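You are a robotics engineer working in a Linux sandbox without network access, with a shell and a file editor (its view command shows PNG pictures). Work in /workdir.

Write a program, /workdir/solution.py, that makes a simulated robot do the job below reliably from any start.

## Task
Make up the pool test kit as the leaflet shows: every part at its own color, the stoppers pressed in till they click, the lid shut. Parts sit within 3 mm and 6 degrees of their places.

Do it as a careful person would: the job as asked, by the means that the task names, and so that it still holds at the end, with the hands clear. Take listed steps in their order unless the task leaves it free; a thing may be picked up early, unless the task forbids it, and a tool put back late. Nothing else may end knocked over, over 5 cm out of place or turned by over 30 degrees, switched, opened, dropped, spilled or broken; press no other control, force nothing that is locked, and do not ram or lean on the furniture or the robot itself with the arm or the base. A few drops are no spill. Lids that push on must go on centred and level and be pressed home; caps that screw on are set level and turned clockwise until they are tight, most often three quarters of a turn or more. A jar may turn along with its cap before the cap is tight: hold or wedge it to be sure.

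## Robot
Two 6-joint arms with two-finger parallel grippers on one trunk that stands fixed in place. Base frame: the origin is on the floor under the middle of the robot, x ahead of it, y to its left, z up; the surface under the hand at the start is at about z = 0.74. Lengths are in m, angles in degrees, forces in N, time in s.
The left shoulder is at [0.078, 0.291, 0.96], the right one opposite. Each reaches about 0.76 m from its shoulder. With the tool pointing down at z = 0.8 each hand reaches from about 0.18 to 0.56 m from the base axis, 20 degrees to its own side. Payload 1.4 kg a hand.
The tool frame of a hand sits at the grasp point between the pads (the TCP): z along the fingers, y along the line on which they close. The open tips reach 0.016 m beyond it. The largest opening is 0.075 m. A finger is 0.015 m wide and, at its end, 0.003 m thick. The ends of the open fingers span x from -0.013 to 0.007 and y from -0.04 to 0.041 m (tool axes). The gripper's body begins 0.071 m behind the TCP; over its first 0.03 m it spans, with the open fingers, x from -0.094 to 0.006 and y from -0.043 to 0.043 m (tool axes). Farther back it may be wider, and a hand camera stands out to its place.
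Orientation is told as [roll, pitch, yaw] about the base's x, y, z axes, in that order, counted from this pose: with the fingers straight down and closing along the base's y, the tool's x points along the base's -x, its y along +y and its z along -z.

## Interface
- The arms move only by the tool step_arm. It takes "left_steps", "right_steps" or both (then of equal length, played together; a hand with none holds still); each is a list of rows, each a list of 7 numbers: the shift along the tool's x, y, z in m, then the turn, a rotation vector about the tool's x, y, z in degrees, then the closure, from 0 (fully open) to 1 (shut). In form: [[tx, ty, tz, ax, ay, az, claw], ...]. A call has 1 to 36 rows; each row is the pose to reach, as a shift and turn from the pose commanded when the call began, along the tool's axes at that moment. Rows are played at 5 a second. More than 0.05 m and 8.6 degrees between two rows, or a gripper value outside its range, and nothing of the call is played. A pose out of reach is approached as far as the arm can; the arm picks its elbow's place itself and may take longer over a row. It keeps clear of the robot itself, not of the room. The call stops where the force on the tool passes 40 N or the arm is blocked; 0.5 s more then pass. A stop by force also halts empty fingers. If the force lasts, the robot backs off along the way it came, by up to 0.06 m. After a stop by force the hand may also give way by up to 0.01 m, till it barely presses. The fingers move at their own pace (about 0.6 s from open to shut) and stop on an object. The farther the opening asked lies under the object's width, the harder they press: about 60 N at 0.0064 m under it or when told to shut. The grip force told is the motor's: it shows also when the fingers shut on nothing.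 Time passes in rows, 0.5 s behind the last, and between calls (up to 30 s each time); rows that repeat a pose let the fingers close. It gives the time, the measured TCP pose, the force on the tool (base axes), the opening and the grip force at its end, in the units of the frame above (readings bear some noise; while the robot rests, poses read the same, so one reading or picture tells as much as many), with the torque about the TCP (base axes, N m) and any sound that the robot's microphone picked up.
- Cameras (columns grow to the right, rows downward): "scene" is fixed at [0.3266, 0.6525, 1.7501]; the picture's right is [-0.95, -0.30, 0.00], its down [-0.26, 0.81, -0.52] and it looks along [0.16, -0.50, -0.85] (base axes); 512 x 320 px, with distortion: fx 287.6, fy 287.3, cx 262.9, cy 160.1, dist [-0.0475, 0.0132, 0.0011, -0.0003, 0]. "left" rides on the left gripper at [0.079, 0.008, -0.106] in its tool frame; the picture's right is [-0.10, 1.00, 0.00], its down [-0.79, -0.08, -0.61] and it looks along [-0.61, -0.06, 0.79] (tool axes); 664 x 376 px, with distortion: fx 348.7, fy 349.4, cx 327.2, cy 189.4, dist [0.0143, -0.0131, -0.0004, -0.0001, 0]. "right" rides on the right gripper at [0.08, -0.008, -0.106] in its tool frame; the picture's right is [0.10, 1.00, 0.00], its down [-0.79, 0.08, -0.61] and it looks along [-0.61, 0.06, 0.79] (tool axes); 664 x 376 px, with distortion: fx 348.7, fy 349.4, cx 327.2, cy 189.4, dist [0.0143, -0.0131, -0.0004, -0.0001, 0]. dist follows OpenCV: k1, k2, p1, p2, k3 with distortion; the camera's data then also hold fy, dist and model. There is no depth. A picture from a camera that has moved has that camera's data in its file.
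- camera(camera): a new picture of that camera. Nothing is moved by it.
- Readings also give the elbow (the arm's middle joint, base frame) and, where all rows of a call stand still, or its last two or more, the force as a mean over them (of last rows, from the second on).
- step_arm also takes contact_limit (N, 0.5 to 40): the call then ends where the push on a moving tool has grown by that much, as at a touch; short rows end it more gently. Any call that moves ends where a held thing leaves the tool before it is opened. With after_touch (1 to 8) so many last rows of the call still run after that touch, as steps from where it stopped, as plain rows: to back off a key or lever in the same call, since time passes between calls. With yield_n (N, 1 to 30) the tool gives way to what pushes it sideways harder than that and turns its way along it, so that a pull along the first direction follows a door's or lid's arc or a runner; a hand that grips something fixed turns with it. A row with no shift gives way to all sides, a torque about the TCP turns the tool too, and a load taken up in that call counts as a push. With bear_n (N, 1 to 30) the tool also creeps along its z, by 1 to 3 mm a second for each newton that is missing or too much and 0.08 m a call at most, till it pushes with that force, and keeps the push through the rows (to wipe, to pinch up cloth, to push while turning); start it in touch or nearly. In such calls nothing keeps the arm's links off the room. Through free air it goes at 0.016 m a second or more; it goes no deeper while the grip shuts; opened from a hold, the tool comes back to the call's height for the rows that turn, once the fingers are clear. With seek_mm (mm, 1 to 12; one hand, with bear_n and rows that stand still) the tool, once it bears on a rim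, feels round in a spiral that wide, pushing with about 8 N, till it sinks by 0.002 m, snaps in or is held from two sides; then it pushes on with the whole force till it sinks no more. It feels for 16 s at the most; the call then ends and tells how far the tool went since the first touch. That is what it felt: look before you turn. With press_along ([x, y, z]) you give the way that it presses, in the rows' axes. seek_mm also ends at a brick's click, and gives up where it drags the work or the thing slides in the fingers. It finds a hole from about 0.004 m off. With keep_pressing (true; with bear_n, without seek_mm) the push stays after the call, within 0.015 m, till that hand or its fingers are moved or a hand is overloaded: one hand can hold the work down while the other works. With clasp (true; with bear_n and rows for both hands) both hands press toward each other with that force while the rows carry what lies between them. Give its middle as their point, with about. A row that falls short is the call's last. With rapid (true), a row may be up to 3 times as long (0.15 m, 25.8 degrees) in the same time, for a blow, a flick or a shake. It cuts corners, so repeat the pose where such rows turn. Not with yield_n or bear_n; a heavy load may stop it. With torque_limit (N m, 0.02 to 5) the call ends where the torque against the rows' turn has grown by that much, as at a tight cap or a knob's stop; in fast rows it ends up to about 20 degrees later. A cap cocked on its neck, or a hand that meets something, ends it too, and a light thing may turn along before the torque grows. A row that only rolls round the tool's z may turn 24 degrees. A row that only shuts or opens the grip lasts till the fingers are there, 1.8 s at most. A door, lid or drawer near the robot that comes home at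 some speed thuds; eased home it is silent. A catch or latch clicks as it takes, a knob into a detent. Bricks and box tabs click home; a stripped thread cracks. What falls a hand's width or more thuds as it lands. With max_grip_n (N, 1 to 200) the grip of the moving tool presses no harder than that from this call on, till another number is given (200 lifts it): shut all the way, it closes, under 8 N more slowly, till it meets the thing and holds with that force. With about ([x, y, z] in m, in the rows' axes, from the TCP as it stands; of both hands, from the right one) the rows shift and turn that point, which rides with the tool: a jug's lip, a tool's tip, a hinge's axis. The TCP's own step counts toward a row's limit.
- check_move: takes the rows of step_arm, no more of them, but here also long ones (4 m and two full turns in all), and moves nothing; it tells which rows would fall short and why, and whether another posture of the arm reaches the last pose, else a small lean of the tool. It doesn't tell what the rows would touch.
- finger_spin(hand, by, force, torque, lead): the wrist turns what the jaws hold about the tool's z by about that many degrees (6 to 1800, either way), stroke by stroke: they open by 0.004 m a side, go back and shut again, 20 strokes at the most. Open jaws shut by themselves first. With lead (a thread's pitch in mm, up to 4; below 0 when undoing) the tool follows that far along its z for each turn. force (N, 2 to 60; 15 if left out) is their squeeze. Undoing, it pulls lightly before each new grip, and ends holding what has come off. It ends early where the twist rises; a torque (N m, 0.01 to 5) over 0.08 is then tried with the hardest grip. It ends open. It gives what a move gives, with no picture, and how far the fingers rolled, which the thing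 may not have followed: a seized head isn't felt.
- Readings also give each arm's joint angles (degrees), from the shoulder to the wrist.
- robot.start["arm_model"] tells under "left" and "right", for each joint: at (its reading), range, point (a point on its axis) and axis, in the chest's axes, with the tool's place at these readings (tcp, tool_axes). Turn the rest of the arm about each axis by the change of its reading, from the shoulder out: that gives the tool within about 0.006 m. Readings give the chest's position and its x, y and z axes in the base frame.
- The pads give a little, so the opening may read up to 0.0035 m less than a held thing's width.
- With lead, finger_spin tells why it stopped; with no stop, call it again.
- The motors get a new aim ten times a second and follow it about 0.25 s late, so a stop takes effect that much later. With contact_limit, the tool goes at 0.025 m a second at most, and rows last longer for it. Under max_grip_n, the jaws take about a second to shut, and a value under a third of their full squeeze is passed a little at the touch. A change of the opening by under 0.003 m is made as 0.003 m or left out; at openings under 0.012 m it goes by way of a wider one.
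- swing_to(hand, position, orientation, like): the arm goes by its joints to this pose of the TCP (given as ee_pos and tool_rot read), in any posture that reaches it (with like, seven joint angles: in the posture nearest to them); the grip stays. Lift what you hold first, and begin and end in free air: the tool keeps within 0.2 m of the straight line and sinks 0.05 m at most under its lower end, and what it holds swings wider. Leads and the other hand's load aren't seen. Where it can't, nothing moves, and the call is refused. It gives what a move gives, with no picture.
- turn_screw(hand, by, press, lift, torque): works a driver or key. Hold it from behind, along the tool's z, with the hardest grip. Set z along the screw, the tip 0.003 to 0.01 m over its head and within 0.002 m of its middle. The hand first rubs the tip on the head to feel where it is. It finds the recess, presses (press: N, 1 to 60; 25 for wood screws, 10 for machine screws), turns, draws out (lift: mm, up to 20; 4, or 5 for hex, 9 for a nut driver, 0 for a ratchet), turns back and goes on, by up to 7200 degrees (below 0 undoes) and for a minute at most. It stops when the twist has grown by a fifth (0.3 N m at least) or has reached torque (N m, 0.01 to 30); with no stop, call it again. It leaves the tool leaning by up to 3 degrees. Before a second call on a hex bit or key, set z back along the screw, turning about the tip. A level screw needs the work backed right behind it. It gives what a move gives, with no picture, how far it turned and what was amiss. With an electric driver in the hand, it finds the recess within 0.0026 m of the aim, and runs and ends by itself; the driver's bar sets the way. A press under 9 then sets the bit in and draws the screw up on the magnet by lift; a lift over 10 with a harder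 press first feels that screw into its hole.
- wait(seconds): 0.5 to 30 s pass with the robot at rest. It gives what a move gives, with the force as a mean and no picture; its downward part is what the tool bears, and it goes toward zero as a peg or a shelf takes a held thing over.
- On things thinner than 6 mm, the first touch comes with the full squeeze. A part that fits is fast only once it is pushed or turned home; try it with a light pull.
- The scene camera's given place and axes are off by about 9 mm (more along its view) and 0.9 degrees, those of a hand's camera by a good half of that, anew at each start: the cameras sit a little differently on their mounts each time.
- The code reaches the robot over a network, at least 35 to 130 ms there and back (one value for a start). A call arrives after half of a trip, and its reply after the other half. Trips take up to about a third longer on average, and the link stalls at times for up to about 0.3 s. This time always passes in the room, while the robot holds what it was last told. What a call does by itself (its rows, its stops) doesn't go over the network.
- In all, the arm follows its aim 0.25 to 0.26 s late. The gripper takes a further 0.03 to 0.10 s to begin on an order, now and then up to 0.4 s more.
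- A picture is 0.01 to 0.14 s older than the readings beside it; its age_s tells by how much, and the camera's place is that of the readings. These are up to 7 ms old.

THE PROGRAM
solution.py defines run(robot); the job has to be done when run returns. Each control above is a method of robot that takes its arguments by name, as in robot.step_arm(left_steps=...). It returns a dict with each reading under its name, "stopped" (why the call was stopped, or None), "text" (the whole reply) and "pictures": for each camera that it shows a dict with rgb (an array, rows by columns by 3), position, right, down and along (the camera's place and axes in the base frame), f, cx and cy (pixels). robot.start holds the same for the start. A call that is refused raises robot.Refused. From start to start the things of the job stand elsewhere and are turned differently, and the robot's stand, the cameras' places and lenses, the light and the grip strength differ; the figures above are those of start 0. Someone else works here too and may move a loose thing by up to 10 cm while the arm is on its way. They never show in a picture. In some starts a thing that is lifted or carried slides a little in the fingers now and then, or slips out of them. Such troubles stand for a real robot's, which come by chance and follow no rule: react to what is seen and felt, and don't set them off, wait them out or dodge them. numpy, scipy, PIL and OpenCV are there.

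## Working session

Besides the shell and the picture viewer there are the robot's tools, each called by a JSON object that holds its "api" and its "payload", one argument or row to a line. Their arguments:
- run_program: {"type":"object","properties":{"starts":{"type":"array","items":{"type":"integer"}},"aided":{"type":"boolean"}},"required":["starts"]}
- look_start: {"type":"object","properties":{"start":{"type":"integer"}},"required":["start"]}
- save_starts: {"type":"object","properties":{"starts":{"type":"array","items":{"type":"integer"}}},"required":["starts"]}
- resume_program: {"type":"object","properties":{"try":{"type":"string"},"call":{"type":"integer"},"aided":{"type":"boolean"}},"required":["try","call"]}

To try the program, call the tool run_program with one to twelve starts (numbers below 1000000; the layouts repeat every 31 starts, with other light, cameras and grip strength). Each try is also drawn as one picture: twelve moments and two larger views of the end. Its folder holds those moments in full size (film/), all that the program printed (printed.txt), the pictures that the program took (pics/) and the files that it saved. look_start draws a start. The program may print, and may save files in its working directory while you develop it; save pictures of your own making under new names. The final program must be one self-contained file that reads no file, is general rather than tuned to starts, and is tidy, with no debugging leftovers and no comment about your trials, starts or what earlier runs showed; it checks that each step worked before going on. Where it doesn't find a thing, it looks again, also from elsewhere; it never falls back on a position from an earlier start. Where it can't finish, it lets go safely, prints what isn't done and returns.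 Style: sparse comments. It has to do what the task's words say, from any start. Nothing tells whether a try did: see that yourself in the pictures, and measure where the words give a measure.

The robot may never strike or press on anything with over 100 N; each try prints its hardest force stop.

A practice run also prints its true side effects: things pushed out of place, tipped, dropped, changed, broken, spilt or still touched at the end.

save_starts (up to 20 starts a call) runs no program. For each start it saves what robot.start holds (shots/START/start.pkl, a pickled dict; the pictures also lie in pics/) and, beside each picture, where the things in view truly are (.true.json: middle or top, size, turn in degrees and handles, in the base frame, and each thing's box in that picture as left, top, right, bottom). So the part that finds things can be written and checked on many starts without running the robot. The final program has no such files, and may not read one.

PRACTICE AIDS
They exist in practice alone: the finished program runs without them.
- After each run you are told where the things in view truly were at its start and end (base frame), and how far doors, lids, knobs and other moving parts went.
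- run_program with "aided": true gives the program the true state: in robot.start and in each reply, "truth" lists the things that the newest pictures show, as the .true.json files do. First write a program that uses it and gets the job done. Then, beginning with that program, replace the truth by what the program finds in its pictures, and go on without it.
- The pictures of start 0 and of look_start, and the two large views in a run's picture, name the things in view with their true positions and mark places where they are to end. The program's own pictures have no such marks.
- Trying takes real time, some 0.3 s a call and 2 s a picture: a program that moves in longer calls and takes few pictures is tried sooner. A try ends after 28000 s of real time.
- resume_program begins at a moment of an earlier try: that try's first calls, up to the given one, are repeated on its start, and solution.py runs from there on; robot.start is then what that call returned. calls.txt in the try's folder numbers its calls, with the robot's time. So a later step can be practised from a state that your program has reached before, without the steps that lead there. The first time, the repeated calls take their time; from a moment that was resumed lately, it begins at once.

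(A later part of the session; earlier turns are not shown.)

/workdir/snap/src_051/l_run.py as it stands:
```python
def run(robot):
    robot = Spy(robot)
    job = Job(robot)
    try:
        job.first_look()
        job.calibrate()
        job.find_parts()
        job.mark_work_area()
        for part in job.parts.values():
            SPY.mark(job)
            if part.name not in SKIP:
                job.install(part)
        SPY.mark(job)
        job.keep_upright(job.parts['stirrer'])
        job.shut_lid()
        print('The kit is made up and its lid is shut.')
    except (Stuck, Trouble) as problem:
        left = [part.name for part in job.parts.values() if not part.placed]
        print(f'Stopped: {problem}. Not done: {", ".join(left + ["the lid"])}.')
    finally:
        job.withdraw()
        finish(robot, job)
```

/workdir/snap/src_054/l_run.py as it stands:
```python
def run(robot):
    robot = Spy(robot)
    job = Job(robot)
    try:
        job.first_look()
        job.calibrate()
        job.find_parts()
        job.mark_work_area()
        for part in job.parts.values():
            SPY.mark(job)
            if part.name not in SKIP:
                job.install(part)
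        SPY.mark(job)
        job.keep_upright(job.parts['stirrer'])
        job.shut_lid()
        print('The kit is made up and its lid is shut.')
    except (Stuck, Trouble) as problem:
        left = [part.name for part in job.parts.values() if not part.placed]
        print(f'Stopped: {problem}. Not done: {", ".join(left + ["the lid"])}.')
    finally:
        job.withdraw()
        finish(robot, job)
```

```bash
cd /workdir && cat src/h_plan.py && cat src/i_job.py
```

```text
# ---------------------------------------------------------------- choosing grips

PAD = np.array([-0.002, 0.0, 0.008])
TILTS, ODD_TILTS = np.arange(-50, 71, 5), np.r_[-180:-50:10, 80:180:10]
CARRY = THINGS_TOP + 0.005


class Grip:
    """A way to hold a part: the tool's pose in the part's frame."""

    def __init__(self, tool, width, cost=0.0):
        self.tool, self.width, self.cost = tool, width, cost


def grips_for(part, holds, fallen=False):
    """All grips at these holds. A fallen part is also taken from any side, and with the very tips."""
    grips = []
    for (yaw, point, width, cost), tilt in itertools.product(holds, np.r_[TILTS, ODD_TILTS] if fallen else TILTS):
        tool = pose(tool_axes(rad(yaw), rad(tilt)), point) @ shift(*-PAD)
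        spheres = hand_spheres(width + 0.012)
        cost += min(max(0, 15 - tilt) / 15 + max(0, tilt - part.easy_tilt) / 20, 4.5)
        if clearance(apply(tool, spheres[:, :3]), spheres[:, 3], part.solids(np.eye(4))) < 0.002 * (width > 0) - 0.001:
            continue
        if -55 < tilt < 75 or part.round or abs(yaw) == 90:
            grips.append(Grip(tool, width, cost))
        down = np.sign(tilt) * np.array([np.cos(rad(yaw)), np.sin(rad(yaw)), 0])
        beyond = (apply(tool, spheres[:, :3]) @ down + spheres[:, 3]).max() - part.half[1] + 0.0015
        across = abs(abs(tilt) - 90) <= 50 if part.round else abs(abs(tilt) - 90) <= 30 and abs(yaw) == 90
        if fallen and across and 0 < beyond < 0.015:
            grips.append(Grip(shift(*-beyond * down) @ tool, width, cost + 1))
    return grips


def laden_ways(tools, bottom, depth):
    """Ways to leave with the part, as costs and world shifts: straight up, or also back or ahead."""
    rise = max(TABLE + CARRY - bottom, depth + 0.025, 0.04)
    free = max(depth + 0.01, 0.35 * rise)
    ways = [(0.0, [(0, 0), (0, 0.25 * rise), (0, 0.6 * rise), (0, rise)]),
            (0.5, [(0, 0), (0, free), (0.015, 0.6 * free + 0.4 * rise), (0.04, rise)])]
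    if not depth:
        ways += [(1.5, [(0, 0), (0.03, 0.007), (0.07, 0.012), (0.1, rise)])]
    back = np.cross(UP, tools[:, :3, 1])
    ways += [(cost + 0.3, [(-b, u) for b, u in way]) for cost, way in ways[1:]]
    return [(cost, np.stack([b * back + u * UP for b, u in way], 1)) for cost, way in ways]


def empty_ways(tools):
    """Ways for the open hand to leave, ending where its camera sees the part well."""
    out, back = -tools[:, :3, 2], np.cross(UP, tools[:, :3, 1])
    spheres = hand_spheres(0.04)
    lowest = (apply(tools, spheres[:, :3])[..., 2] - spheres[:, 3]).min(1) + 0.085 * out[:, 2]
    rise = np.maximum(TABLE + CARRY - lowest, 0)[:, None]
    end = 0.085 * out + rise * (UP + 0.5 * back)
    return [(0.0, np.stack([0 * out, 0.025 * out, 0.055 * out, end], 1)),
            (0.5, np.stack([0 * out, 0 * out + 0.025 * UP, end * (0.3 + 0.6 * UP), end], 1))]


class Reach:
    """An arm's way to a grip: the tool's pose, the fingers' opening, and the shifts that lead away from it."""

    def __init__(self, cost=np.inf, tool=None, opening=0.0, empty=None, laden=None):
        self.cost, self.tool, self.opening, self.empty, self.laden = cost, tool, opening, empty, laden
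        self.drop, self.lid_lowered = 0.0, False


def cheapest(arm, tools, ways, gaps, solids, wanted):
    """For each tool pose the cost, the shifts and the opening of its best way out."""
    costs, chosen, openings = np.full(len(tools), np.inf), np.zeros((len(tools), 4, 3)), np.zeros(len(tools))
    for extra, shifts in ways:
        joints = arm.joints_for(pose(position=shifts) @ tools[:, None])
        effort = extra + 0.2 * strain(joints).max(1)
        for gap, penalty in gaps:
            keep = np.flatnonzero(effort + penalty < costs)
            if len(keep):
                room = room_for(arm, joints[keep], gap, solids).min(1)
                tightness = np.where(room > 0.0005, 4 * np.maximum(0, 1 - room / wanted) ** 2, np.inf)
                cost = effort[keep] + penalty + tightness
                better = keep[cost < costs[keep]]
                costs[keep] = np.minimum(cost, costs[keep])
                chosen[better], openings[better] = shifts[better], gap
    return costs, chosen, openings


def reaches(arm, part, frame, grips, solids, socket=(), depth=0.0, taking=True, skew=(0, 0, 0)):
    """The best Reach for each grip on the part at `frame`, where it is sunk `depth` deep in the `socket` solids.

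    With a skew, a turn in the part's axes, the hand comes at an angle and the shutting fingers turn the part.
    """
    spins = np.array([standing(0, 0, a, 0) for a in (np.arange(0, 2 * np.pi, rad(10)) if part.round else [0])])
    owner = np.repeat(np.arange(len(grips)), len(spins))
    in_part = np.array([grip.tool for grip in grips])[owner]
    tools = frame @ np.tile(spins, (len(grips), 1, 1)) @ in_part
    tools[:, :3, :3] = turn(frame[:3, :3] @ rad(skew)) @ tools[:, :3, :3]
    widths = np.array([grip.width for grip in grips])[owner]
    joints = arm.joints_for(tools)
    costs = 0.6 * strain(joints) + 0.3 * abs(joints[:, 5])
    for failed in arm.shunned:
        apart = (tools - failed)[:, :3]
        costs += 1.5 * (np.linalg.norm(apart[..., 3], axis=1) < 0.05) * (np.square(apart[..., :3]).sum((1, 2)) < 0.36)
    usable = np.flatnonzero(np.isfinite(costs) & (abs(tools[:, 2, 1]) < 0.3) & (tools[:, 2, 2] < -0.2))
    best, body = [Reach() for _ in grips], part.spheres()
    around = [*solids, *socket, table_solid()]
    wanted, askew = 0.012 if taking else 0.006, any(skew)
    for width in set(widths[usable]):
        mine = usable[widths[usable] == width]
        mine = mine[room_for(arm, joints[mine], width + 0.006, around) > 0.0005]
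        if not len(mine):
            continue
        gaps = [(width + 0.024, 0), (width + 0.012, 1)] if taking else [(width + 0.01, 0), (width + 0.006, 0.5)]
        if askew:
            gaps = [(0.074, 0), (width + 0.026, 0.3), (width + 0.016, 0.6)]
        coming, empty, openings = cheapest(arm, tools[mine], empty_ways(tools[mine]), gaps,
                                           around + part.solids(frame) * askew, wanted)
        centres = apply(tools[mine] @ inv(in_part[mine]), body[:, :3])[:, None]
        ways = [(np.where(clearance(centres + shifts[:, int(not askew):, None], body[:, 3], solids).min(1) > 0.001,
                          cost, np.inf), shifts)
                for cost, shifts in laden_ways(tools[mine], (centres[..., 2] - body[:, 3]).min(), depth)]
        going, laden, _ = cheapest(arm, tools[mine], ways, [(width, 0)], around, wanted)
        for k, cost, *rest in zip(mine, costs[mine] + coming + going, openings, empty, laden):
            if cost < best[owner[k]].cost:
                best[owner[k]] = Reach(cost, tools[k], *rest)
    return best


def costs_of(options):
    return np.array([option.cost for option in options])


def better_of(first, second, extra, **marks):
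    """Grip by grip the cheaper Reach, where those of `second` cost `extra` more and carry the marks."""
    for reach in second:
        vars(reach).update(marks, cost=reach.cost + extra)
    return [min(pair, key=lambda reach: reach.cost) for pair in zip(first, second)]


def tab_tool(case, angle, tilt):
    """The tool's pose for pinching the lid's tab across its width, so that the tab can swivel in the fingers."""
    return pose(tool_axes(yaw_of(case), tilt), apply(lid_frame(case, angle), TAB_PINCH)) @ shift(z=-0.01)


def lid_path(arm, case, angles, solids):
    """Tool poses that lead the lid through as many of these angles as the arm can, and their cost."""
    tilts, totals, tools = rad(np.arange(10, 71, 5)), [], []
    for angle in angles:
        tools.append(tab_tool(case, angle, tilts))
        away = [shift(z=z) @ tools[-1] if totals else tools[-1] @ shift(z=-z) for z in (0, 0.03, 0.07)]
        joints = arm.joints_for(np.array(away[:2] if angle > rad(25) and totals else away))
        room = room_for(arm, np.nan_to_num(joints), 0.066, solids + lid_solids(case, angle)[:-1])
        cost = np.where(room > 0.001, strain(joints) + np.maximum(0, 1 - room / 0.012), np.inf).max(0)
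        cost = cost + abs(tilts - rad(45))
        if totals:
            before = np.pad(totals[-1], 1, constant_values=np.inf)
            cost = cost + np.min([before[:-2] + 0.3, before[1:-1], before[2:] + 0.3], 0)
        if not np.isfinite(cost.min()):
            break
        totals.append(cost)
    path, near = [], np.ones(len(tilts), bool)
    for total, choices in reversed(list(zip(totals, tools))):
        k = np.where(near, total, np.inf).argmin()
        path.insert(0, choices[k])
        near = abs(np.arange(len(tilts)) - k) <= 1
    return path, totals[-1].min() / len(totals) if totals else np.inf


# ---------------------------------------------------------------- finding the parts

SEARCH_ORDER = ('yellow', 'orange', 'red', 'purple', 'blue', 'green', 'pink', 'black', 'brown', 'rack', 'block',
                'tube', 'white', 'teal stopper', 'yellow stopper', 'red stopper')
SURE, LIKELY = 0.68, 0.5


class Scene(Bench):
    """Where the parts are."""

    def __init__(self, robot):
        super().__init__(robot)
        self.parts = make_parts()
        self.rack = Rack(self.parts)

    def things(self, *without):
        return [piece for part in (*self.parts.values(), self.rack)
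                if part.pose is not None and not part.lost and part not in without for piece in part.solids(part.pose)]

    def base_of(self, part):
        return part.host.pose if part.host else self.case

    def seat_of(self, part):
        return self.base_of(part) @ part.seat

    def set_case(self, frame):
        frame = standing(*frame[:2, 3], yaw_of(frame))
        for part in self.parts.values():
            if part.sunk:
                part.pose = frame @ inv(self.case) @ part.pose
        self.case = frame

    def note(self, thing, frame):
        thing.pose, thing.lost = frame, False
        if thing is self.rack:
            for part, place in self.rack.members.items():
                self.note(part, frame @ place)
        if frame[1, 3] > self.case[1, 3] - 0.12:
            self.free_depth = max(self.free_depth, apply(inv(self.case), frame[:3, 3])[0] + 0.055)

    def searcher(self, pictures, middle=None, radius=1.0):
        low, high = np.array([0.12, -0.66]), np.array([0.88, 0.66])
        if middle is not None:
            low, high = np.maximum(low, middle[:2] - radius), np.minimum(high, middle[:2] + radius)
        return Search(pictures, low, high, self.screens() + [case_box(self.case)])

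    def opaque(self, *without):
        return self.screens() + [case_box(self.case)] + self.things(self.parts['block'], self.parts['tube'], *without)

    def candidates(self, search, thing, lying=False):
        own = [thing, *self.rack.members] if thing is self.rack else [thing]
        taken, search.screens = self.things(*own) + [case_box(self.case)], self.opaque(*own)
        found = search.find(thing, taken)
        if lying and thing is not self.rack:
            found += [(share - 0.05, frame) for share, frame in search.find(thing, taken, True)]
        found = [(share + thing.faint - 0.1 * (clearance(frame[None, :3, 3], 0.01, [self.leaflet_space()]) < 0), frame)
                 for share, frame in found]
        return sorted(found, key=lambda result: -result[0])

    def look_around(self, middle, radius, most):
        grid = np.linspace(-radius, radius, 7)
        points = np.array([(middle[0] + x, middle[1] + y, TABLE + 0.035) for x in grid for y in grid])
        return self.survey(points[clearance(points[:, None], 0.0, [case_box(self.case)]) > 0], sharp=0.28, most=most)

    def pin_down(self, thing, found, earlier=()):
        """Takes the best candidate if it is beyond doubt, or else the one that a closer look bears out.

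        With the earlier pictures of a thing that has been lost, it may also be lying.
        """
        debug(' candidates', thing.name, [f'{s:.2f} {f[0,3]:.3f},{f[1,3]:.3f} {lean_of(f):.0f}' for s, f in found[:3]])
        if not found:
            return
        most, best = found[0]
        rivals = [frame for share, frame in found[1:] if share >= most - 0.12]
        if most > SURE and np.all([np.linalg.norm((rival - best)[:3, 2:], axis=0) < (0.5, 0.03) for rival in rivals]):
            self.note(thing, best)
            return
        closer = []
        for share, frame in found[:3]:
            if share > max(0.25, most - 0.25) and not any(share > SURE for share, _ in closer):
                middle = apply(frame, thing.height / 2 * UP)
                pictures = self.look_around(middle, 0.02, 3)
                if pictures:
                    search = self.searcher([*pictures, *earlier], middle, 0.11)
                    closer += self.candidates(search, thing, bool(earlier))[:1]
        debug(' closer', [f'{s:.2f} {f[0,3]:.3f},{f[1,3]:.3f} {lean_of(f):.0f}' for s, f in closer])
        share, frame = max(closer + found[:1], key=lambda result: result[0])
        if share > LIKELY:
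            self.note(thing, frame)

    def look_for(self, thing):
        """Looks near where the thing was last, then ever farther."""
        thing.lost, thing.sunk, pictures = True, False, []
        for radius in (1.0, 1.0) if thing.pose is None else (0.12, 0.25, 1.0):
            if radius < 1:
                middle = apply(thing.pose, thing.height / 2 * UP)
                pictures += self.look_around(middle, radius, 6)
                search = self.searcher(pictures, middle, radius + 0.1)
            else:
                pictures += self.survey(SURVEYED)
                search = self.searcher(pictures)
            self.pin_down(thing, self.candidates(search, thing, True), pictures)
            if not thing.lost:
                return

    def mark_work_area(self):
        """Notes the stretch of the table, in the case's frame, that the kit takes up at first."""
        points = [apply(inv(self.case) @ part.pose, part.spheres()[:, :3])[:, :2] for part in self.parts.values()]
        points = np.concatenate([*points, [CASE_HALF, -CASE_HALF]])
        self.work_area = np.array([points.min(0) - 0.015, points.max(0) + 0.015])

    def free_places(self, part, stance, count):
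        """Clear and handy poses in the work area for the part: between the arms, near it, then well spread."""
        cells = np.array([(x, y, TABLE) for x in np.arange(0.2, 0.6, 0.02) for y in np.arange(-0.5, 0.5, 0.02)])
        reach = np.min([np.linalg.norm((cells - shoulder(arm.side))[:, :2], axis=1) for arm in self.arms], 0)
        body = part.spheres()
        points = cells[:, None] + apply(stance, body[:, :3])
        flat = apply(inv(self.case), points)[..., :2]
        usable = ((flat > self.work_area[0]) & (flat < self.work_area[1])).all((1, 2)) & (reach > 0.2) & (reach < 0.46)
        shadow = solid(self.case, (*-CASE_HALF, 0), (0.5, CASE_HALF[1], RIM))
        room = clearance(points[usable], body[:, 3] + 0.01, self.things(part) + [shadow]) + 0.01
        cells = cells[usable][room > max(0.7 * room.max(initial=0), 0.012)]
        if not len(cells):
            return []
        spots = [cells[np.argmin(np.linalg.norm(cells[:, :2] - near, axis=1))] for near in ((0.3, 0), part.pose[:2, 3])]
        while len(spots) < min(count, len(cells)):
            spots.append(cells[np.argmax(np.min([np.linalg.norm(cells - spot, axis=1) for spot in spots], 0))])
        return [shift(*spot) @ stance for spot in spots]


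# ---------------------------------------------------------------- planning

EASY, RELAY_COST, LID_COST = 6.0, 4.0, 5.0
LID_ANGLES = rad(np.r_[110:-1:-5, -2])
LOWERED_STEPS = 18


class Planner(Scene):
    def surroundings(self, arm, part, lid=LID_OPEN, other_joints=None):
        other = self.other(arm)
        return (self.things(part, part.host, self.rack) + [CROSSBAR, self.leaflet_space()]
                + lid_solids(self.case, lid) + arm_solids(other, home(other) if other_joints is None else other_joints))

    def socket(self, part):
        return case_solids(self.case) + (part.host.solids(part.host.pose) if part.host else [])

    def table_reaches(self, arm, part, frame, grips, solids, skew=(0, 0, 0)):
        rack = self.rack.solids(self.rack.pose)
        if part.sunk:
            return reaches(arm, part, frame, grips, solids + rack, self.socket(part), part.depth)
        solids = solids + self.socket(part)
        if part in self.rack.members:
            return reaches(arm, part, frame, grips, solids, rack, self.rack.height)
        return reaches(arm, part, frame, grips, solids + rack, skew=skew)

    def pick_reaches(self, part, grips):
        """Each arm's Reach for each grip; where the open lid is in the way, the other arm holds it lowered."""
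        def with_solids(arm, solids):
            found = self.table_reaches(arm, part, part.pose, grips, solids)
            for skew in part.skews if costs_of(found).min() > 2 and lean_of(part.pose) < 0.3 and not part.sunk else ():
                found = better_of(found, self.table_reaches(arm, part, part.pose, grips, solids, skew),
                                  2 + abs(skew[0]) / 4 + abs(skew[2]) / 12)
            return found

        found = [with_solids(arm, self.surroundings(arm, part)) for arm in self.arms]
        if min((costs_of(mine) + costs_of(grips)).min() for mine in found) > LID_COST:
            for k, arm in enumerate(self.arms):
                other = self.other(arm)
                path, _ = self.way_for_lid(other, LID_ANGLES[:LOWERED_STEPS])
                if len(path) > LOWERED_STEPS / 2:
                    solids = self.surroundings(arm, part, LID_ANGLES[len(path) - 1], other.joints_for(path[-1]))
                    found[k] = better_of(found[k], with_solids(arm, solids), LID_COST, lid_lowered=True)
        return found[0] + found[1]

    def seat_reaches(self, arm, part, grips, wanted):
        solids = self.surroundings(arm, part) + self.rack.solids(self.rack.pose)
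        found = np.array([Reach() for _ in grips])
        for drop, cost in part.drops:
            chosen = np.flatnonzero(wanted & (costs_of(found) > cost))
            if len(chosen):
                raised = reaches(arm, part, shift(z=drop) @ self.seat_of(part), [grips[k] for k in chosen], solids,
                                 self.socket(part), part.depth - drop, False)
                found[chosen] = better_of(found[chosen], raised, cost, drop=drop)
        return found

    def way_for_lid(self, arm, angles):
        other = self.other(arm)
        solids = self.things() + wall_solids(self.case) + arm_solids(other, home(other)) + [CROSSBAR, table_solid()]
        return lid_path(arm, self.case, angles, solids)

    def first_hop(self, part, grips, entry):
        """Chooses among all arms and grips, which cost `entry` to get, and where to bring the part with it.

        Where no grip suits the seat, the part is first stood on the table and gripped anew.
        Gives the choice's index, the Reach for letting go, and whether that is at the seat.
        """
        def at_seat(wanted):
            return [reach for arm, mine in zip(self.arms, wanted.reshape(2, -1))
                    for reach in self.seat_reaches(arm, part, grips, mine)]

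        own, least = np.tile(costs_of(grips), 2), entry.min()
        stations = [at_seat(entry + own < least + EASY)]
        onward = costs_of(stations[0])[None]
        for lying in (False, True):
            if (entry + own + onward).min() > least + (30 if lying else EASY):
                if not lying:
                    stations = [at_seat(np.isfinite(own))]
                for stance in part.stances(30)[lying] if lying or part.stands else ():
                    for frame in self.free_places(part, stance, 9 if part.round and not lying else 5):
                        stations.append([reach for arm in self.arms for reach in self.table_reaches(
                            arm, part, frame, grips, self.surroundings(arm, part))])
                costs = onward = np.array([costs_of(station) for station in stations])
                rest = np.r_[0, np.full(len(costs) - 1, np.inf)]
                for _ in range(4):
                    onward = costs + rest[:, None]
                    rest[1:] = RELAY_COST + (costs[1:] + own + onward.min(0)).min(1)
        totals = entry + own + onward
        station, choice = np.unravel_index(totals.argmin(), totals.shape)
        debug(' plan', totals.min(), 'entry', entry[choice], 'own', own[choice], 'station', station, len(stations))
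        if not np.isfinite(totals.min()):
            part.lost = True
            raise Trouble('no grip brings it to its place')
        return choice, stations[station][choice], station == 0
```

```bash
cd /workdir && diff <(./final.sh >/dev/null 2>&1; cat solution.py) snap/final_068.py; cat final.sh build.sh; cat dev/short.py; grep -n "class Slide" -A48 src/d_parts.py; grep -n "class Rack" -A60 src/d_parts.py
```

```text
734,735c734
<         (yaw + angle, turn(rad(yaw + angle) * UP) @ (abs(angle) / 12 * MM, 0, 0.08), 0.022, 1 + (angle / 11) ** 2)
<         for yaw in (90, -90) for angle in (0, 16, -16, 25, -25, 33, -33)]
---
>         (yaw + angle, (0, 0, 0.08), 0.022, 1 + abs(angle) / 8) for yaw in (90, -90) for angle in (0, 16, -16, 30, -30)]
1984,1990c1983,1986
<         """Fits a part that rests near `prior`. Seen aslant, a slide's glaring rim hides how far off it is."""
<         lean, spin = (2.3, 0.7) if part in self.rack.members or part.sunk else (0.3, 6)
<         middle = apply(prior, part.height / 2 * UP * (lean_of(prior) > 0.5))
<         ray = unit((middle - picture.eye) * [1, 1, 0])
<         aslant = part in self.rack.members and not part.round and 0.17 < abs(ray @ prior[:3, 0]) < 0.75
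<         along_ray = pose(turn(np.arctan2(ray[1], ray[0]) * UP), middle)
<         doubt = spread_at(sigmas((0.3 if aslant else 6, 6, 1.5), (lean, lean, spin)), inv(along_ray) @ prior)
---
>         """Fits a part that rests near `prior`."""
>         lean = 2.3 if part in self.rack.members or part.sunk else 0.3
>         middle = shift(*apply(prior, part.height / 2 * UP * (lean_of(prior) > 0.5)))
>         doubt = spread_at(sigmas((6, 6, 1.5), (lean, lean, 6)), inv(middle) @ prior)
2377,2380c2373
<         """Sets the part down lightly at and round its mouth; gives the tool's pose with which it went in, or None.
< 
<         A part that sinks far from the mouth has gone down beside it.
<         """
---
>         """Sets the part down lightly at and round its mouth; gives the tool's pose with which it went in, or None."""
2390c2383
<                 return aim if np.linalg.norm(landed[:2]) < 0.0065 else None
---
>                 return aim
#!/bin/bash
cd /workdir; cat src/*.py | grep -vE '^ *(debug|draw)\(|# dev$' | python3 -c "import sys;sys.stdout.write(sys.stdin.read().rstrip()+'\n')" > ${1:-solution.py}; python3 tools/lint.py ${1:-solution.py}
#!/bin/bash
cd /workdir; cat src/*.py ${1:+dev/util.py} $@ > solution.py; python3 -c "import solution" 
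SKIP=('yellow','black','orange','red','blue','green','pink')
156:class Slide(Part):
157-    round, foot, height, half = False, 0.006, 0.088, np.array([0.011, 0.002])
158-    stands, snug = False, True
159-    drops = (0.006, 0), (0.014, 1), (0.022, 2), (0.03, 3.5)
160-    holds = [(yaw, (0, 0, 0.08), 0.004, 0) for yaw in (0, 180)] + [
161-        (yaw + angle, turn(rad(yaw + angle) * UP) @ (abs(angle) / 12 * MM, 0, 0.08), 0.022, 1 + (angle / 11) ** 2)
162-        for yaw in (90, -90) for angle in (0, 16, -16, 25, -25, 33, -33)]
163-
164-    def __init__(self, paint):
165-        super().__init__(f'{paint} slide')
166-        self.paint = paint
167-        self.probes = [(np.array([x, 0, z]), paint) for x in (-0.008, 0, 0.008) for z in (0.034, 0.074)]
168-
169-    def solids(self, frame):
170-        return [solid(frame, (*-self.half, 0), (*self.half, self.height))]
171-
172-    def spheres(self):
173-        radius = max(self.half[1], 0.005)
174-        return np.array([(x, 0, z, radius) for x in np.linspace(radius - self.half[0], self.half[0] - radius, 7)
175-                         for z in np.linspace(radius, self.height - radius, 6)])
176-
177-    def outline(self, eye, spacing, glare):
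178-        outline = Outline()
179-        box_edges(outline, eye, self.half, self.height, self.paint, spacing)
180-        return outline.array()
181-
182-
183-class Tab(Slide):
184-    """The only part of the clear lid that shows well."""
185-
186-    height, half = 0.004, np.array([0.0095, 0.025])
187-    place = shift(-0.1755, 0, 0.008)
188-
189-
190-class Block(Slide):
191-    """The clear comparator block, its yellow end toward +x."""
192-
193-    foot, height, half, weight = 0.0, 0.08, np.array([0.056, 0.014]), 2.2
194-    stands, snug, drops = True, False, NO_DROP
195-    skews, glares = [(0, 0, yaw) for yaw in (12, -12, 24, -24, 36, -36)] + [(14, 0, 0), (-14, 0, 0)], (False, True)
196-    slips = [shift(x * MM) for x in (10, -10, 20, -20, 30, -30)]
197-    holds = [(yaw, (x, 0, z), 0.028, abs(x) / 0.015 + cost) for yaw in (0, 180) for z, cost in ((0.05, 0), (0.068, 3))
198-             for x in (0, -0.02, 0.02, -0.04, 0.04)]
199-
200-    def __init__(self):
201-        Part.__init__(self, 'block')
202-        self.probes = [(np.array([sign * x, y, 0.078]), paint) for sign, paint in ((1, 'yellow'), (-1, 'red'))
203-                       for x in (0.008, 0.022, 0.036, 0.05) for y in (-0.0125, 0.0125)]
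204-
230:class Rack(Group):
231-    """The stand, known by the stirrer and the slides that are still in it."""
232-
233-    round, height, half = False, 0.025, np.array([0.076, 0.021])
234-
235-    def __init__(self, parts):
236-        super().__init__('rack', {parts[name]: shift(x, 0, parts[name].foot)
237-                                  for name, x in (('stirrer', 0.05), ('red slide', 0), ('yellow slide', -0.05))})
238-
239-    solids = Slide.solids
240-
241-    def outline(self, eye, spacing, glare):
242-        rows = np.concatenate([part.outline(eye - place[:3, 3], spacing, glare) + np.outer([1, 0, 0, 0], place[:3, 3])
243-                               for part, place in self.members.items()])
244-        return rows[rows[:, 0, 2] > self.height + 0.002]
245-
246-
247-def bottle(name):
248-    return Turned(name, [(0, 5.2, 13, 13, None), (5.2, 49, 13.2, 13.2, name), (49, 58.3, 13, 10.4, None),
249-                         (58.3, 71, 10.4, 10.4, name), (71, 83, 10.4, 8.45, name), (83, 85, 8.45, 7.2, name)],
250-                  [(42, 26, 0), (66, 21, 2.5)], 0.4, 40)
251-
252-
253-def large_bottle(name):
254-    if name == 'white':
255-        body = [(0, 1, 17, 18, name), (1, 64, 18, 18, name), (64, 67, 18, 16, name), (67, 70.7, 16, 12.8, None)]
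256-    else:
257-        body = [(0, 7, 18, 18, None), (7, 61.4, 18, 18, name), (61.4, 70.7, 18, 12.8, None)]
258-    return Turned(name, body + [(70.7, 83, 12.8, 12.8, name), (83, 94, 12.8, 10.9, name), (94, 96, 10.9, 9.3, name)],
259-                  [(49, 36, 0), (78, 26, 2.5)], 1.05, 40)
260-
261-
262-def stopper(paint):
263-    radius = 12.9 if paint == 'teal' else 12
264-    part = Turned(f'{paint} stopper', [(0, 7.5, radius - 4, radius - 4, paint), (7.5, 20.8, radius, radius, paint),
265-                                       (20.8, 22, radius, radius - 1.2, paint)],
266-                  [(20, 2 * radius, 0), (23, 2 * radius, 0.8)])
267-    part.clicks, part.snug, part.drops, part.most_lean, part.glares = True, True, NO_DROP, rad(12), (False, True)
268-    return part
269-
270-
271-def stirrer():
272-    part = Turned('stirrer', [(0, 65, 3.8, 3.8, 'grey'), (65, 70, 3.8, 6.8, 'grey'), (70, 91, 6.8, 6.8, 'grey')],
273-                  [(82, 14, 0)])
274-    part.foot, part.stands, part.snug, part.drops, part.easy_tilt = 0.006, False, True, NO_DROP, 15
275-    part.most_lean, part.most_shift = rad(3.3), 0.0028
276-    return part
277-
278-
279-def tube():
280-    return Turned('tube', [(0, 51.5, 12.5, 12.5, 'clear'), (51.5, 65.3, 12.6, 12.6, 'teal'),
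281-                           (65.3, 75, 12.5, 12.5, 'clear'), (75, 76, 12.3, 12.3, 'white')], [(64, 25, 0)], squeeze=40)
282-
283-
284-def make_parts():
285-    """All parts, in the leaflet's order."""
286-    parts = [*map(bottle, ('yellow', 'black', 'orange', 'red')), *map(large_bottle, ('white', 'brown')),
287-             *map(bottle, ('purple', 'blue', 'green', 'pink')), stirrer(), tube(), stopper('teal'), Block(),
288-             Slide('yellow'), Slide('red'), stopper('yellow'), stopper('red')]
289-    parts = {part.name: part for part in parts}
290-    for name, part in parts.items():
```

```bash
cd /workdir && cat src/f_arm.py; cat tools/s2.py; ls tools
```

```text
# ---------------------------------------------------------------- the arms

# The error model's terms and how large they may be: the stand's height and lean and the joints' sag,
# shared by both arms; then for each arm its joints' zeros, its camera's mount and its own mount.
SAG = rad([0.05, 0.07, 0.41, 0.95])
SHARED_SPREAD = np.r_[0.01, rad([1, 1, 0.03, 0.1, 0.15, 0.3])]
ARM_SPREAD = np.r_[[rad(2)] * 6, [0.006] * 3, [rad(0.6)] * 3, [0.001] * 3, [rad(0.1)] * 3]
JOINT_PLAY = rad([0.12, 0.04, 0.04, 0.05, 0.08, 0.08])
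# How far each joint stays behind its command: always, and for each N m that gravity puts on it.
FRICTION, LOAD_FRICTION = rad([0.14, 0.07, 0.19, 0.14, 0.2, 0.18]), rad([0, 0.03, 0, 0.075, 0, 0])
STIFFNESS = np.array([80, 80, 80, 15, 15, 15])
CHANCE_MISS = sigmas(3, 0.6)


def in_steps(poses, stride, swing=rad(4)):
    """Short steps along the straight lines through the poses, with a rest at the end."""
    steps = []
    for start, end in zip(poses, poses[1:]):
        change = six_of(inv(start) @ end)
        count = int(max(np.linalg.norm(change[:3]) / stride, np.linalg.norm(change[3:]) / swing)) + 1
        steps += [start @ step(change * (k + 1) / count) for k in range(count)]
    return steps + steps[-1:]


class Arm:
    def __init__(self, robot, name):
        self.robot, self.name = robot, name
        self.side = 1 if name == 'left' else -1
        self.read(robot.start)
        data = robot.start['pictures'][name]
        axes = Rotation.from_matrix(np.c_[data['right'], data['down'], data['along']]).as_matrix()
        self.given_lens = inv(forward(self.side, self.joints)[0]) @ pose(axes, data['position'])
        self.set_errors(np.zeros(len(SHARED_SPREAD)), np.zeros(len(ARM_SPREAD)))
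        self.claw, self.aim = 1 - self.gap / WIDEST, self.reading()
        self.balance = np.ones(3, np.float32)
        self.load, self.weight, self.way_out, self.sounds = np.zeros((0, 4)), 0.0, [], ''
        self.shunned, self.case_seen = [], None

    def set_errors(self, shared, own):
        chest, mount = shift(z=0.96), shift(*shoulder(self.side))
        self.base = chest @ step([0, 0, *shared[:3], 0]) @ inv(chest) @ mount @ step(own[12:]) @ inv(mount)
        self.sag = np.r_[0, SAG + shared[3:], 0]
        self.zeros = own[:6]
        self.lens = self.given_lens @ step(own[6:12])

    def read(self, reply):
        def value(key):
            return np.array(reply[f'{self.name}_{key}'], float)
        a = value('joint angles')
        told = rad([-self.side * a[0], a[1], a[3] - 90, a[4], self.side * (a[5] - 90), -self.side * a[6]])
        roll, pitch, yaw = rad(value('tool_rot'))
        solved = inverse(self.side, pose(tool_axes(yaw, -pitch, roll), value('ee_pos')))
        self.joints = (told + solved) / 2 if np.all(abs(solved - told) < rad(0.5)) else told
        self.gap, self.force, self.reply = float(value('finger_gap')), value('contact_force'), reply

    def true_joints(self, joints):
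        return joints + self.zeros + self.sag * gravity_torques(self.side, joints)

    def tool(self, joints=None):
        """Where the tool truly is at these readings."""
        return self.base @ forward(self.side, self.true_joints(self.joints if joints is None else joints))[0]

    def joints_for(self, tool):
        joints = inverse(self.side, inv(self.base) @ tool) - self.zeros
        return joints - self.sag * gravity_torques(self.side, joints)

    def reading(self):
        return forward(self.side, self.joints)[0]

    def hand(self):
        return hand_spheres(round(max(self.gap, (1 - self.claw) * WIDEST), 3))

    def spheres(self):
        return np.r_[self.hand(), self.load]

    def send(self, aims, **options):
        """Commands these poses, which are told as the readings are, one a row."""
        aims = in_steps([self.aim, *aims], 0.048, rad(8.3))[:-1]
        for first in range(0, len(aims), 36):
            rows = [six_of(inv(self.aim) @ aim) for aim in aims[first:first + 36]]
            rows = [[*map(float, row[:3]), *map(float, np.degrees(row[3:])), float(self.claw)] for row in rows]
            try:
                self.read(self.robot.step_arm(**{f'{self.name}_steps': rows}, **options))
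            except self.robot.Refused as reason:
                self.aim = self.reading()
                raise Trouble(f'a move was refused: {reason}') from None
            self.sounds += str(self.reply.get('heard') or '')
            self.aim = aims[first + len(rows) - 1]
            short = any('out of reach' in key for key in self.reply)
            if self.reply['stopped'] or short and np.linalg.norm((self.aim - self.reading())[:3, 3]) > 0.006:
                self.aim = self.reading()
                self.shunned.append(self.tool())
                raise Trouble(f'the {self.name} arm was stopped: {self.reply["stopped"] or "out of reach"}')

    def play(self, path, touching=False, **options):
        """Runs through joint readings, aiming ahead of them by what friction and the load will take."""
        path, leads = np.array(path), [0]
        bands = FRICTION + LOAD_FRICTION * abs(gravity_torques(self.side, path))
        for change, band in zip(np.diff([self.joints, *path], axis=0), bands):
            leads.append(np.clip(leads[-1] + 5 * change, -band, band))
        tools = forward(self.side, path)[0]
        levers = (forward(self.side, path[:, None] + 1e-5 * np.eye(6))[0][..., 2, 3] - tools[:, 2, 3:]) / 1e-5
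        self.send(forward(self.side, path + leads[1:] + self.weight * levers / STIFFNESS)[0], **options)
        if len(path) > 3 and not touching:
            miss = six_of(inv(tools[-1]) @ self.reading())
            self.aim = self.aim @ step(0.25 * np.clip(miss, -CHANCE_MISS, CHANCE_MISS))

    def between(self, start, end, stride=0.04, swing=rad(7)):
        """Readings from start to end, the last steps shorter."""
        tools = forward(self.side, np.linspace(start, end, 9))[0]
        steps = [six_of(inv(a) @ b) for a, b in zip(tools, tools[1:])]
        count = 8 * max(max(np.linalg.norm(s[:3]) / stride, np.linalg.norm(s[3:]) / swing) for s in steps)
        if count <= 1:
            return [end]
        weights = np.r_[0.5, np.ones(int(np.ceil(count - 1))), 0.5]
        return list(start + (np.cumsum(weights) / weights.sum())[:, None] * (end - start))

    def follow(self, waypoints, **options):
        path, last = [], self.joints
        for joints in waypoints:
            path += self.between(last, joints) + [joints]
            last = joints
        if path:
            self.play(path, **options)

    def glide(self, tools, stride=0.015, **options):
        """Goes through true tool poses in straight lines."""
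        joints = self.joints_for(np.array(in_steps([self.tool(), *tools], stride)))
        if not np.isfinite(joints).all():
            raise Trouble(f'out of the {self.name} arm\'s reach')
        self.play(joints, **options)

    def miss(self, tool, point=np.zeros(3)):
        """How far this point of the tool is from where it should be."""
        return apply(tool, point) - apply(self.tool(), point)

    def settle(self, tool, tolerance, point=np.zeros(3), tries=3):
        """Corrects for what was left of the last move."""
        extra = np.zeros(3)
        for _ in range(tries):
            if np.linalg.norm(self.miss(tool, point) * [1, 1, 0.5]) > tolerance:
                self.glide([shift(*extra) @ tool])
                extra += 0.6 * self.miss(tool, point)

    def ease(self):
        """Ends a push by aiming at where the tool is."""
        self.send(in_steps([self.aim, self.reading()], 0.015))

    def set_gap(self, gap, **options):
        self.claw = float(np.clip(1 - gap / WIDEST, 0, 1))
        self.send([self.aim] * 2, **options)

    def look(self):
        self.read(self.robot.wait(seconds=0.7))
        return Picture(self.robot.camera(camera=self.name)['pictures'][self.name], self)


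def fit_fingers(pictures):
    """The tool's pose as its own camera sees the wide open fingers, and its covariance."""
    gap = max(picture.gap for picture in pictures)
    pictures = [picture for picture in pictures if picture.gap > gap - 0.0005]
    blend = copy.copy(pictures[0])
    blend.rgb = np.percentile([p.rgb for p in pictures], 75, axis=0).astype(np.uint8)
    gap, outline, brighter = np.mean([p.gap for p in pictures]), Outline(), (0.7, 0.7, 0.7)
    for sign in (1, -1):
        corners = [(FINGER_FRONT + (FINGER_TIP - z) / 100, sign * (gap / 2 + finger_cut(z)[1]), z)
                   for z in (0.015, -0.0113, -0.04)]
        for start, end in zip(corners, corners[1:]):
            outline.line(start, end, (0, sign, 0), brighter, 0.001)
        tip = [(FINGER_FRONT, sign * (gap / 2 + y), FINGER_TIP) for y in (0.001, 0.0013, 0.0016)]
        outline.add(tip, (0, 1, 0), UP, brighter)
    fit = best_fit(Fit(blend, blend.tool @ shift(x, y), ARM_SPREAD[6:12], lambda _: outline.array(), known_step,
                       np.zeros_like(blend.hand), (30, 15, 7, 3, 2, 1.5), 0.2)
                   for x, y in itertools.product((0, 0.005, -0.005), repeat=2))
    debug(' fingers', fit.hits, fit.tried, fit.swell)
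    return inv(blend.camera) @ fit.pose, inv(fit.information) + covariance(sigmas(0.3, 0.15))


def calibrate(arms, sightings, case, fingers):
    """Fits the arms' errors and the case's pose to (picture, camera in the case, information) sightings."""
    spread = np.r_[0.1, 0.1, 1, SHARED_SPREAD, ARM_SPREAD, ARM_SPREAD]
    edge = 3 + len(SHARED_SPREAD)

    def use(x):
        for arm, own in zip(arms, x[edge:].reshape(2, -1)):
            arm.set_errors(x[3:edge], own)
        return standing(case[0, 3] + x[0], case[1, 3] + x[1], yaw_of(case) + x[2])

    whiten = []
    for picture, camera, information in sightings:
        seen = play_covariance(picture, case) + inv(information)
        whiten.append(inv(np.linalg.cholesky(seen)))

    def misses(x):
        frame, rows = use(x), [x / spread]
        for arm in arms:
            mine = [k for k, sighting in enumerate(sightings) if sighting[0].arm is arm]
            if mine:
                cameras = arm.tool(np.array([sightings[k][0].joints for k in mine])) @ arm.lens
                rows += [whiten[k] @ six_of(inv(frame) @ camera @ inv(sightings[k][1]))
                         for k, camera in zip(mine, cameras)]
            tool, doubt = fingers[arm]
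            rows.append(np.linalg.solve(np.linalg.cholesky(doubt), six_of(arm.lens @ tool)))
        return np.concatenate(rows)

    result = least_squares(misses, np.zeros(len(spread)), x_scale=spread, loss='soft_l1', f_scale=2.5, max_nfev=25)
    debug('cost', result.cost, len(result.fun))
    return use(result.x)


def play_covariance(picture, frame):
    """How the joints' play makes a thing at `frame` seem to move, in the thing's own axes."""
    arm = picture.arm
    tools = arm.tool(picture.joints + np.r_[np.zeros((1, 6)), np.diag(JOINT_PLAY)])
    moves = np.array([six_of(inv(frame) @ tool @ inv(tools[0]) @ frame) for tool in tools[1:]])
    return moves.T @ moves + np.diag(np.r_[[0.0004] * 3, [rad(0.03)] * 3] ** 2)


from replay import *
import glob,multiprocessing as mp
S.debug=lambda*a:None
exec(open(sys.argv[1]).read()) if len(sys.argv)>1 else 0
runs={}
for r in sorted(glob.glob('/workdir/runs/06[1-7]_start*')):
    runs[int(r.split('start')[1])%31]=r.split('/')[-1]
runs[11]='065_start73'
def one(k):
    L=pickle.load(open(f'/workdir/runs/{runs[k]}/log.pkl','rb'))
    j=Job(types.SimpleNamespace(start=L['start']))
    for m in sorted(L['marks']):
        restore(j,pickle.loads(L['marks'][m]))
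        if j.parts['block'].placed: break
    else: return f'{k} no block'
    j.grips={p:grips_for(p,p.holds) for p in j.parts.values()}
    o=f'{k} '
    for n in('yellow slide','red slide'):
        p=j.parts[n];G=j.grips[p];t=time.time();opt=j.pick_reaches(p,G)
        try: i,put,seat=j.first_hop(p,G,costs_of(opt))
        except Trouble: o+='NONE';continue
        g=G[i%len(G)];y=g.tool[:3,1];a=(np.degrees(np.arctan2(y[1],y[0]))+90)%180-90
        o+=f"| {n[:3]} ({p.pose[0,3]:.2f},{p.pose[1,3]:.2f}) {'lr'[i//len(G)]} {opt[i].cost:.1f}+{g.cost:.1f}+{put.cost:.1f} w{g.width*1e3:.0f} tilt {np.degrees(np.arccos(-g.tool[2,2])):.0f} ang {a:.0f} pad {np.round(apply(g.tool,PAD)*1e3)} drop {put.drop*1e3:.0f}{' LID'*opt[i].lid_lowered}{'' if seat else ' RELAY'} {time.time()-t:.0f}s "
        j.rack.members.pop(p,None);p.placed=True;j.note(p,j.seat_of(p))
    return o
import time
with mp.Pool(4) as P:
    for o in P.imap(one,sorted(runs)): print(o,flush=True)
__pycache__
armfit.py
b1.py
ba1.py
c1.py
c2.py
c3.py
c4.py
c5.py
c6.py
cal0.py
call.py
d1.py
d2.py
d3.py
d4.py
d5.py
d6.py
e.py
ed.py
ends.py
f1.py
fr.py
fr2.py
g1.py
g2.py
g3.py
g4.py
g5.py
g6.py
g7.py
g8.py
g9.py
gauge.py
geo.py
hy.py
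hy2.py
hy3.py
jq.py
kin.py
l1.py
l2.py
l3.py
l4.py
lay1.py
layouts.py
lg.sh
lint.py
m1.py
m2.py
mont.py
mv.py
oor.py
ov.py
p0.py
p1.py
p2.py
p3.py
p4.py
p5.py
p6.py
p7.py
plot.py
pr.py
pr2.py
pr3.py
pr4.py
pr5.py
pr6.py
pr7.py
prof.py
q1.py
q10.py
q2.py
q3.py
q4.py
q5.py
q6.py
q7.py
q8.py
q9.py
r1.py
r2.py
replay.py
ringfit.py
s1.py
s10.py
s2.py
s3.py
s4.py
s5.py
s6.py
s7.py
s8.py
s9.py
show.py
sl.py
slips.py
st.py
t.py
t1.py
t2.py
t3.py
t4.py
t5.py
t6.py
t7.py
t8.py
t9.py
tr.py
verify.py
wr.py
wr2.py
```

```bash
cd /workdir && ls runs | grep -E "start(104|73|42|135|166|197|228|259)$"; ls runs/068_start104 runs/068_start104/film | head -40; cat runs/068_start104/printed.txt; cat tools/s3.py | head -40; cat src/l_run.py; cat dev/util.py | head -120
```

```text
065_start73
068_start104
069_start135
069_start166
069_start197
069_start42
070_start135
070_start197
070_start228
070_start259
071_start104
071_start135
071_start197
071_start228
071_start259
071_start73
runs/068_start104:
calls.txt
film
film.png
pics
printed.txt
solution.py

runs/068_start104/film:
00_0s.png
01_35s.png
02_74s.png
03_115s.png
04_209s.png
05_296s.png
06_408s.png
07_563s.png
08_781s.png
09_913s.png
10_1081s.png
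11_1213s.png
teal stopper: it was not between the fingers.
yellow slide: the right arm was stopped: stopped in row 2 (right hand): the held thing left the tool; the commanded pose is now the measured one.
Stopped: the yellow slide was not found. Not done: yellow slide, red slide, yellow stopper, red stopper, shutting the lid.
from replay import *
S.debug=lambda*a:None
for run in ('065_start73',):
  L=pickle.load(open(f'/workdir/runs/{run}/log.pkl','rb'))
  j=Job(types.SimpleNamespace(start=L['start']));restore(j,pickle.loads(L['marks'][451]))
  for n in('yellow slide','red slide'):
    p=j.parts[n];print(n)
    for angle in (8,12,14,16,18,22,24,26,30):
        ahead=angle/5e3;z=.08
        H=[(yaw+a,(ahead*np.cos(rad(yaw+a)),ahead*np.sin(rad(yaw+a)),z),.022,1) for yaw in(90,-90) for a in(angle,-angle)]
        G=grips_for(p,H);opt=j.pick_reaches(p,G)
        try: i,put,seat=j.first_hop(p,G,costs_of(opt))
        except Trouble: print(angle,'none');p.lost=False;continue
        g=G[i%len(G)];a=j.arms[i//len(G)];o=j.other(a);r=opt[i]
        q=a.joints_for(shift(*r.empty.T.reshape(3,-1)[:,0])@r.tool)
        tools=np.array([shift(*s)@r.tool for s in r.empty]);Q=a.joints_for(tools)
        if r.lid_lowered:
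            path,_=j.way_for_lid(o,LID_ANGLES[:LOWERED_STEPS]);lid=LID_ANGLES[len(path)-1];oj=o.joints_for(path[-1])
        else: lid=LID_OPEN;oj=home(o)
        rooms=[room_for(a,Q,r.opening,s)*1e3 for s in (lid_solids(j.case,lid),arm_solids(o,oj),j.things(p,p.host),j.socket(p))]
        print(f"{angle}: {r.cost:.1f}+{g.cost:.1f}+{put.cost:.1f} t{np.degrees(np.arccos(-g.tool[2,2])):.0f} d{put.drop*1e3:.0f}{' LID'*r.lid_lowered}{'' if seat else ' RELAY'} open {r.opening} lid {np.degrees(lid):.0f}",*[np.round(x).astype(int) for x in rooms],flush=True)
    j.rack.members.pop(p,None);p.placed=True;j.note(p,j.seat_of(p))
def run(robot):
    robot = Spy(robot)  # dev
    job = Job(robot)
    try:
        job.first_look()
        job.calibrate()
        job.find_parts()
        job.mark_work_area()
        for part in job.parts.values():
            SPY.mark(job)  # dev
            if part.name in SKIP: continue  # dev
            job.install(part)
        SPY.mark(job)  # dev
        job.keep_upright(job.parts['stirrer'])
        job.shut_lid()
        print('The kit is made up and its lid is shut.')
    except Exception as problem:
        debug(traceback.format_exc())
        left = [part.name for part in job.parts.values() if not part.placed]
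        print(f'Stopped: {problem}. Not done: {", ".join(left + ["shutting the lid"])}.')
    job.withdraw()
    finish(robot, job)  # dev


import pickle, time, sys, types, traceback, os
np.set_printoptions(precision=2, suppress=True, linewidth=190)
SPY=None
def debug(*a):
    t=' '.join(str(np.round(x,3) if isinstance(x,(float,np.floating)) else x) for x in a)
    if SPY: open('debug.txt','a').write(f'[{SPY.n} {time.process_time():.0f}s] {t}\n')
    else: sys.stdout.write(t+'\n')
def print(*a,_p=print,**k):
    _p(*a,**k)
    if SPY: debug('!!',*a)
def extras(r): return {k:v for k,v in r.items() if not k.startswith(('left_','right_','chest')) and 'allow' not in k and k not in('text','pictures','truth','time_s') and v is not None}
def draw(tag,p,fits):
    if SPY is None: return
    im=cv2.resize(np.ascontiguousarray(p.rgb[...,::-1]),None,fx=2,fy=2,interpolation=cv2.INTER_CUBIC)
    for f in fits:
        if f is None: continue
        for u,m in zip(p.project(apply(f.pose,f.edges[:,0])),f.miss): cv2.circle(im,tuple((2*u+.5).round().astype(int)),1,(0,255,0) if abs(m)<.9 else (255,0,255),-1)
    cv2.imwrite(f'd{SPY.n:04d}_{tag}.jpg',im[::-1,::-1],[cv2.IMWRITE_JPEG_QUALITY,80])
class Spy:
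    def __init__(s,robot,n=0):
        global SPY; SPY=s
        s.r=robot; s.start=robot.start; s.Refused=robot.Refused; s.log=[]; s.last=robot.start; s.n=n; s.truth={}; s.marks={}; s.moves=[]
    def __getattr__(s,k):
        def call(**kw):
            s.n+=1; r=getattr(s.r,k)(**kw)
            for t in r.get('truth') or []: s.truth[t['name']]=t
            if k=='camera':
                d=dict(r['pictures'][kw['camera']]); d['rgb']=cv2.imencode('.png',np.asarray(d['rgb']))[1]
                s.log.append(dict(h=kw['camera'],n=s.n,r={a:b for a,b in s.last.items() if a not in('pictures','text')},pic=d,truth=r.get('truth')))
            elif 'left_ee_pos' in r: s.last=r; s.moves.append((s.n,k,kw,{a:b for a,b in r.items() if a not in('pictures','text','truth')}))
            return r
        return call
    def mark(s,j):
        s.marks[s.n]=pickle.dumps(state_of(j))
    def save(s,**kw):
        pickle.dump(dict(log=s.log,start=dict(s.start),truth=s.truth,marks=s.marks,moves=s.moves,**kw),open('log.pkl','wb'))
def plain(o): return {k:v for k,v in vars(o).items() if isinstance(v,(np.ndarray,float,int,bool,type(None)))}
PART_STATE=('pose','placed','lost','sought','sunk')
def state_of(j):
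    return dict(job=plain(j),arms=[plain(a) for a in j.arms],parts={p.name:{k:getattr(p,k) for k in PART_STATE} for p in(*j.parts.values(),j.rack)},members=[p.name for p in j.rack.members])
def restore(j,st):
    vars(j).update(st['job'])
    for a,d in zip(j.arms,st['arms']): vars(a).update(d)
    for p in(*j.parts.values(),j.rack): vars(p).update(st['parts'][p.name])
    j.rack.members={p:v for p,v in j.rack.members.items() if p.name in st['members']}
    w=getattr(j,'work_area',None)
    if w is not None and w.ndim==3:
        w=apply(inv(j.case),np.c_[w[:,0],np.full(len(w),TABLE)])[:,:2];j.work_area=np.array([w.min(0)-.015,w.max(0)+.015])
def resumed(robot,run,n):
    L=pickle.load(open(f'/workdir/runs/{run}/log.pkl','rb'))
    spy=Spy(robot,n);j=Job(types.SimpleNamespace(start=L['start']))
    if n in L.get('marks',{}): restore(j,pickle.loads(L['marks'][n]))
    else:
        for a,e in zip(j.arms,L['errors']): a.base,a.sag,a.zeros,a.lens=e[:4];a.claw=1
        j.case=L['case']
        for e in L['log']:
            a=j.arms[e['h']=='right'];a.read(e['r']);d=dict(e['pic']);d['rgb']=cv2.imdecode(d['rgb'],1);j.pictures.append(Picture(d,a))
        j.balance_colours();j.find_parts()
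    if not j.pictures:
        for a in j.arms:
            e=[e for e in L['log'] if e['h']==a.name][1];a.read(e['r']);d=dict(e['pic']);d['rgb']=cv2.imdecode(d['rgb'],1);j.pictures.append(Picture(d,a))
    for a in j.arms:
        a.robot=spy;a.read(robot.start)
        b=Arm(types.SimpleNamespace(start=L['start']),a.name)
        for m,k,kw,r in L['moves']:
            rows=kw.get(a.name+'_steps')
            if m<=n and rows: b.read(r);b.aim=b.reading() if r['stopped'] else b.aim@step(np.r_[rows[-1][:3],rad(rows[-1][3:6])])
        a.aim=b.aim
    spy.start=L['start'];spy.mark(j)
    return spy,j
def finish(spy,j): spy.mark(j);spy.save(case=j.case,errors=[(a.base,a.sag,a.zeros,a.lens) for a in j.arms])
VERBOSE=False
def true_of(part):
    for t in [t for e in SPY.log[:-3:-1] for t in e['truth'] or []]:
        n=t['name'].replace(' reagent bottle','').replace('large ','').replace(' color slide',' slide').replace('twin comparator ','').replace('sample ','')
        if n==part.name: return f"true {t['centre']} tilt {t.get('tilt')} z {t.get('foot_top_z')}"
    return ''
def on_plane(self, pixels, height):
    flat = (np.asarray(pixels, float) - self.centre) / self.focal
    r2 = (flat ** 2).sum(-1, keepdims=True)
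    flat = flat / (1 + self.dist[0] * r2 + self.dist[1] * r2 ** 2)
    rays = np.concatenate([flat, np.ones_like(r2)], -1) @ self.camera[:3, :3].T
    return self.eye + rays * (height - self.eye[2]) / np.minimum(rays[..., 2:], -1e-3)

Picture.on_plane=on_plane
```

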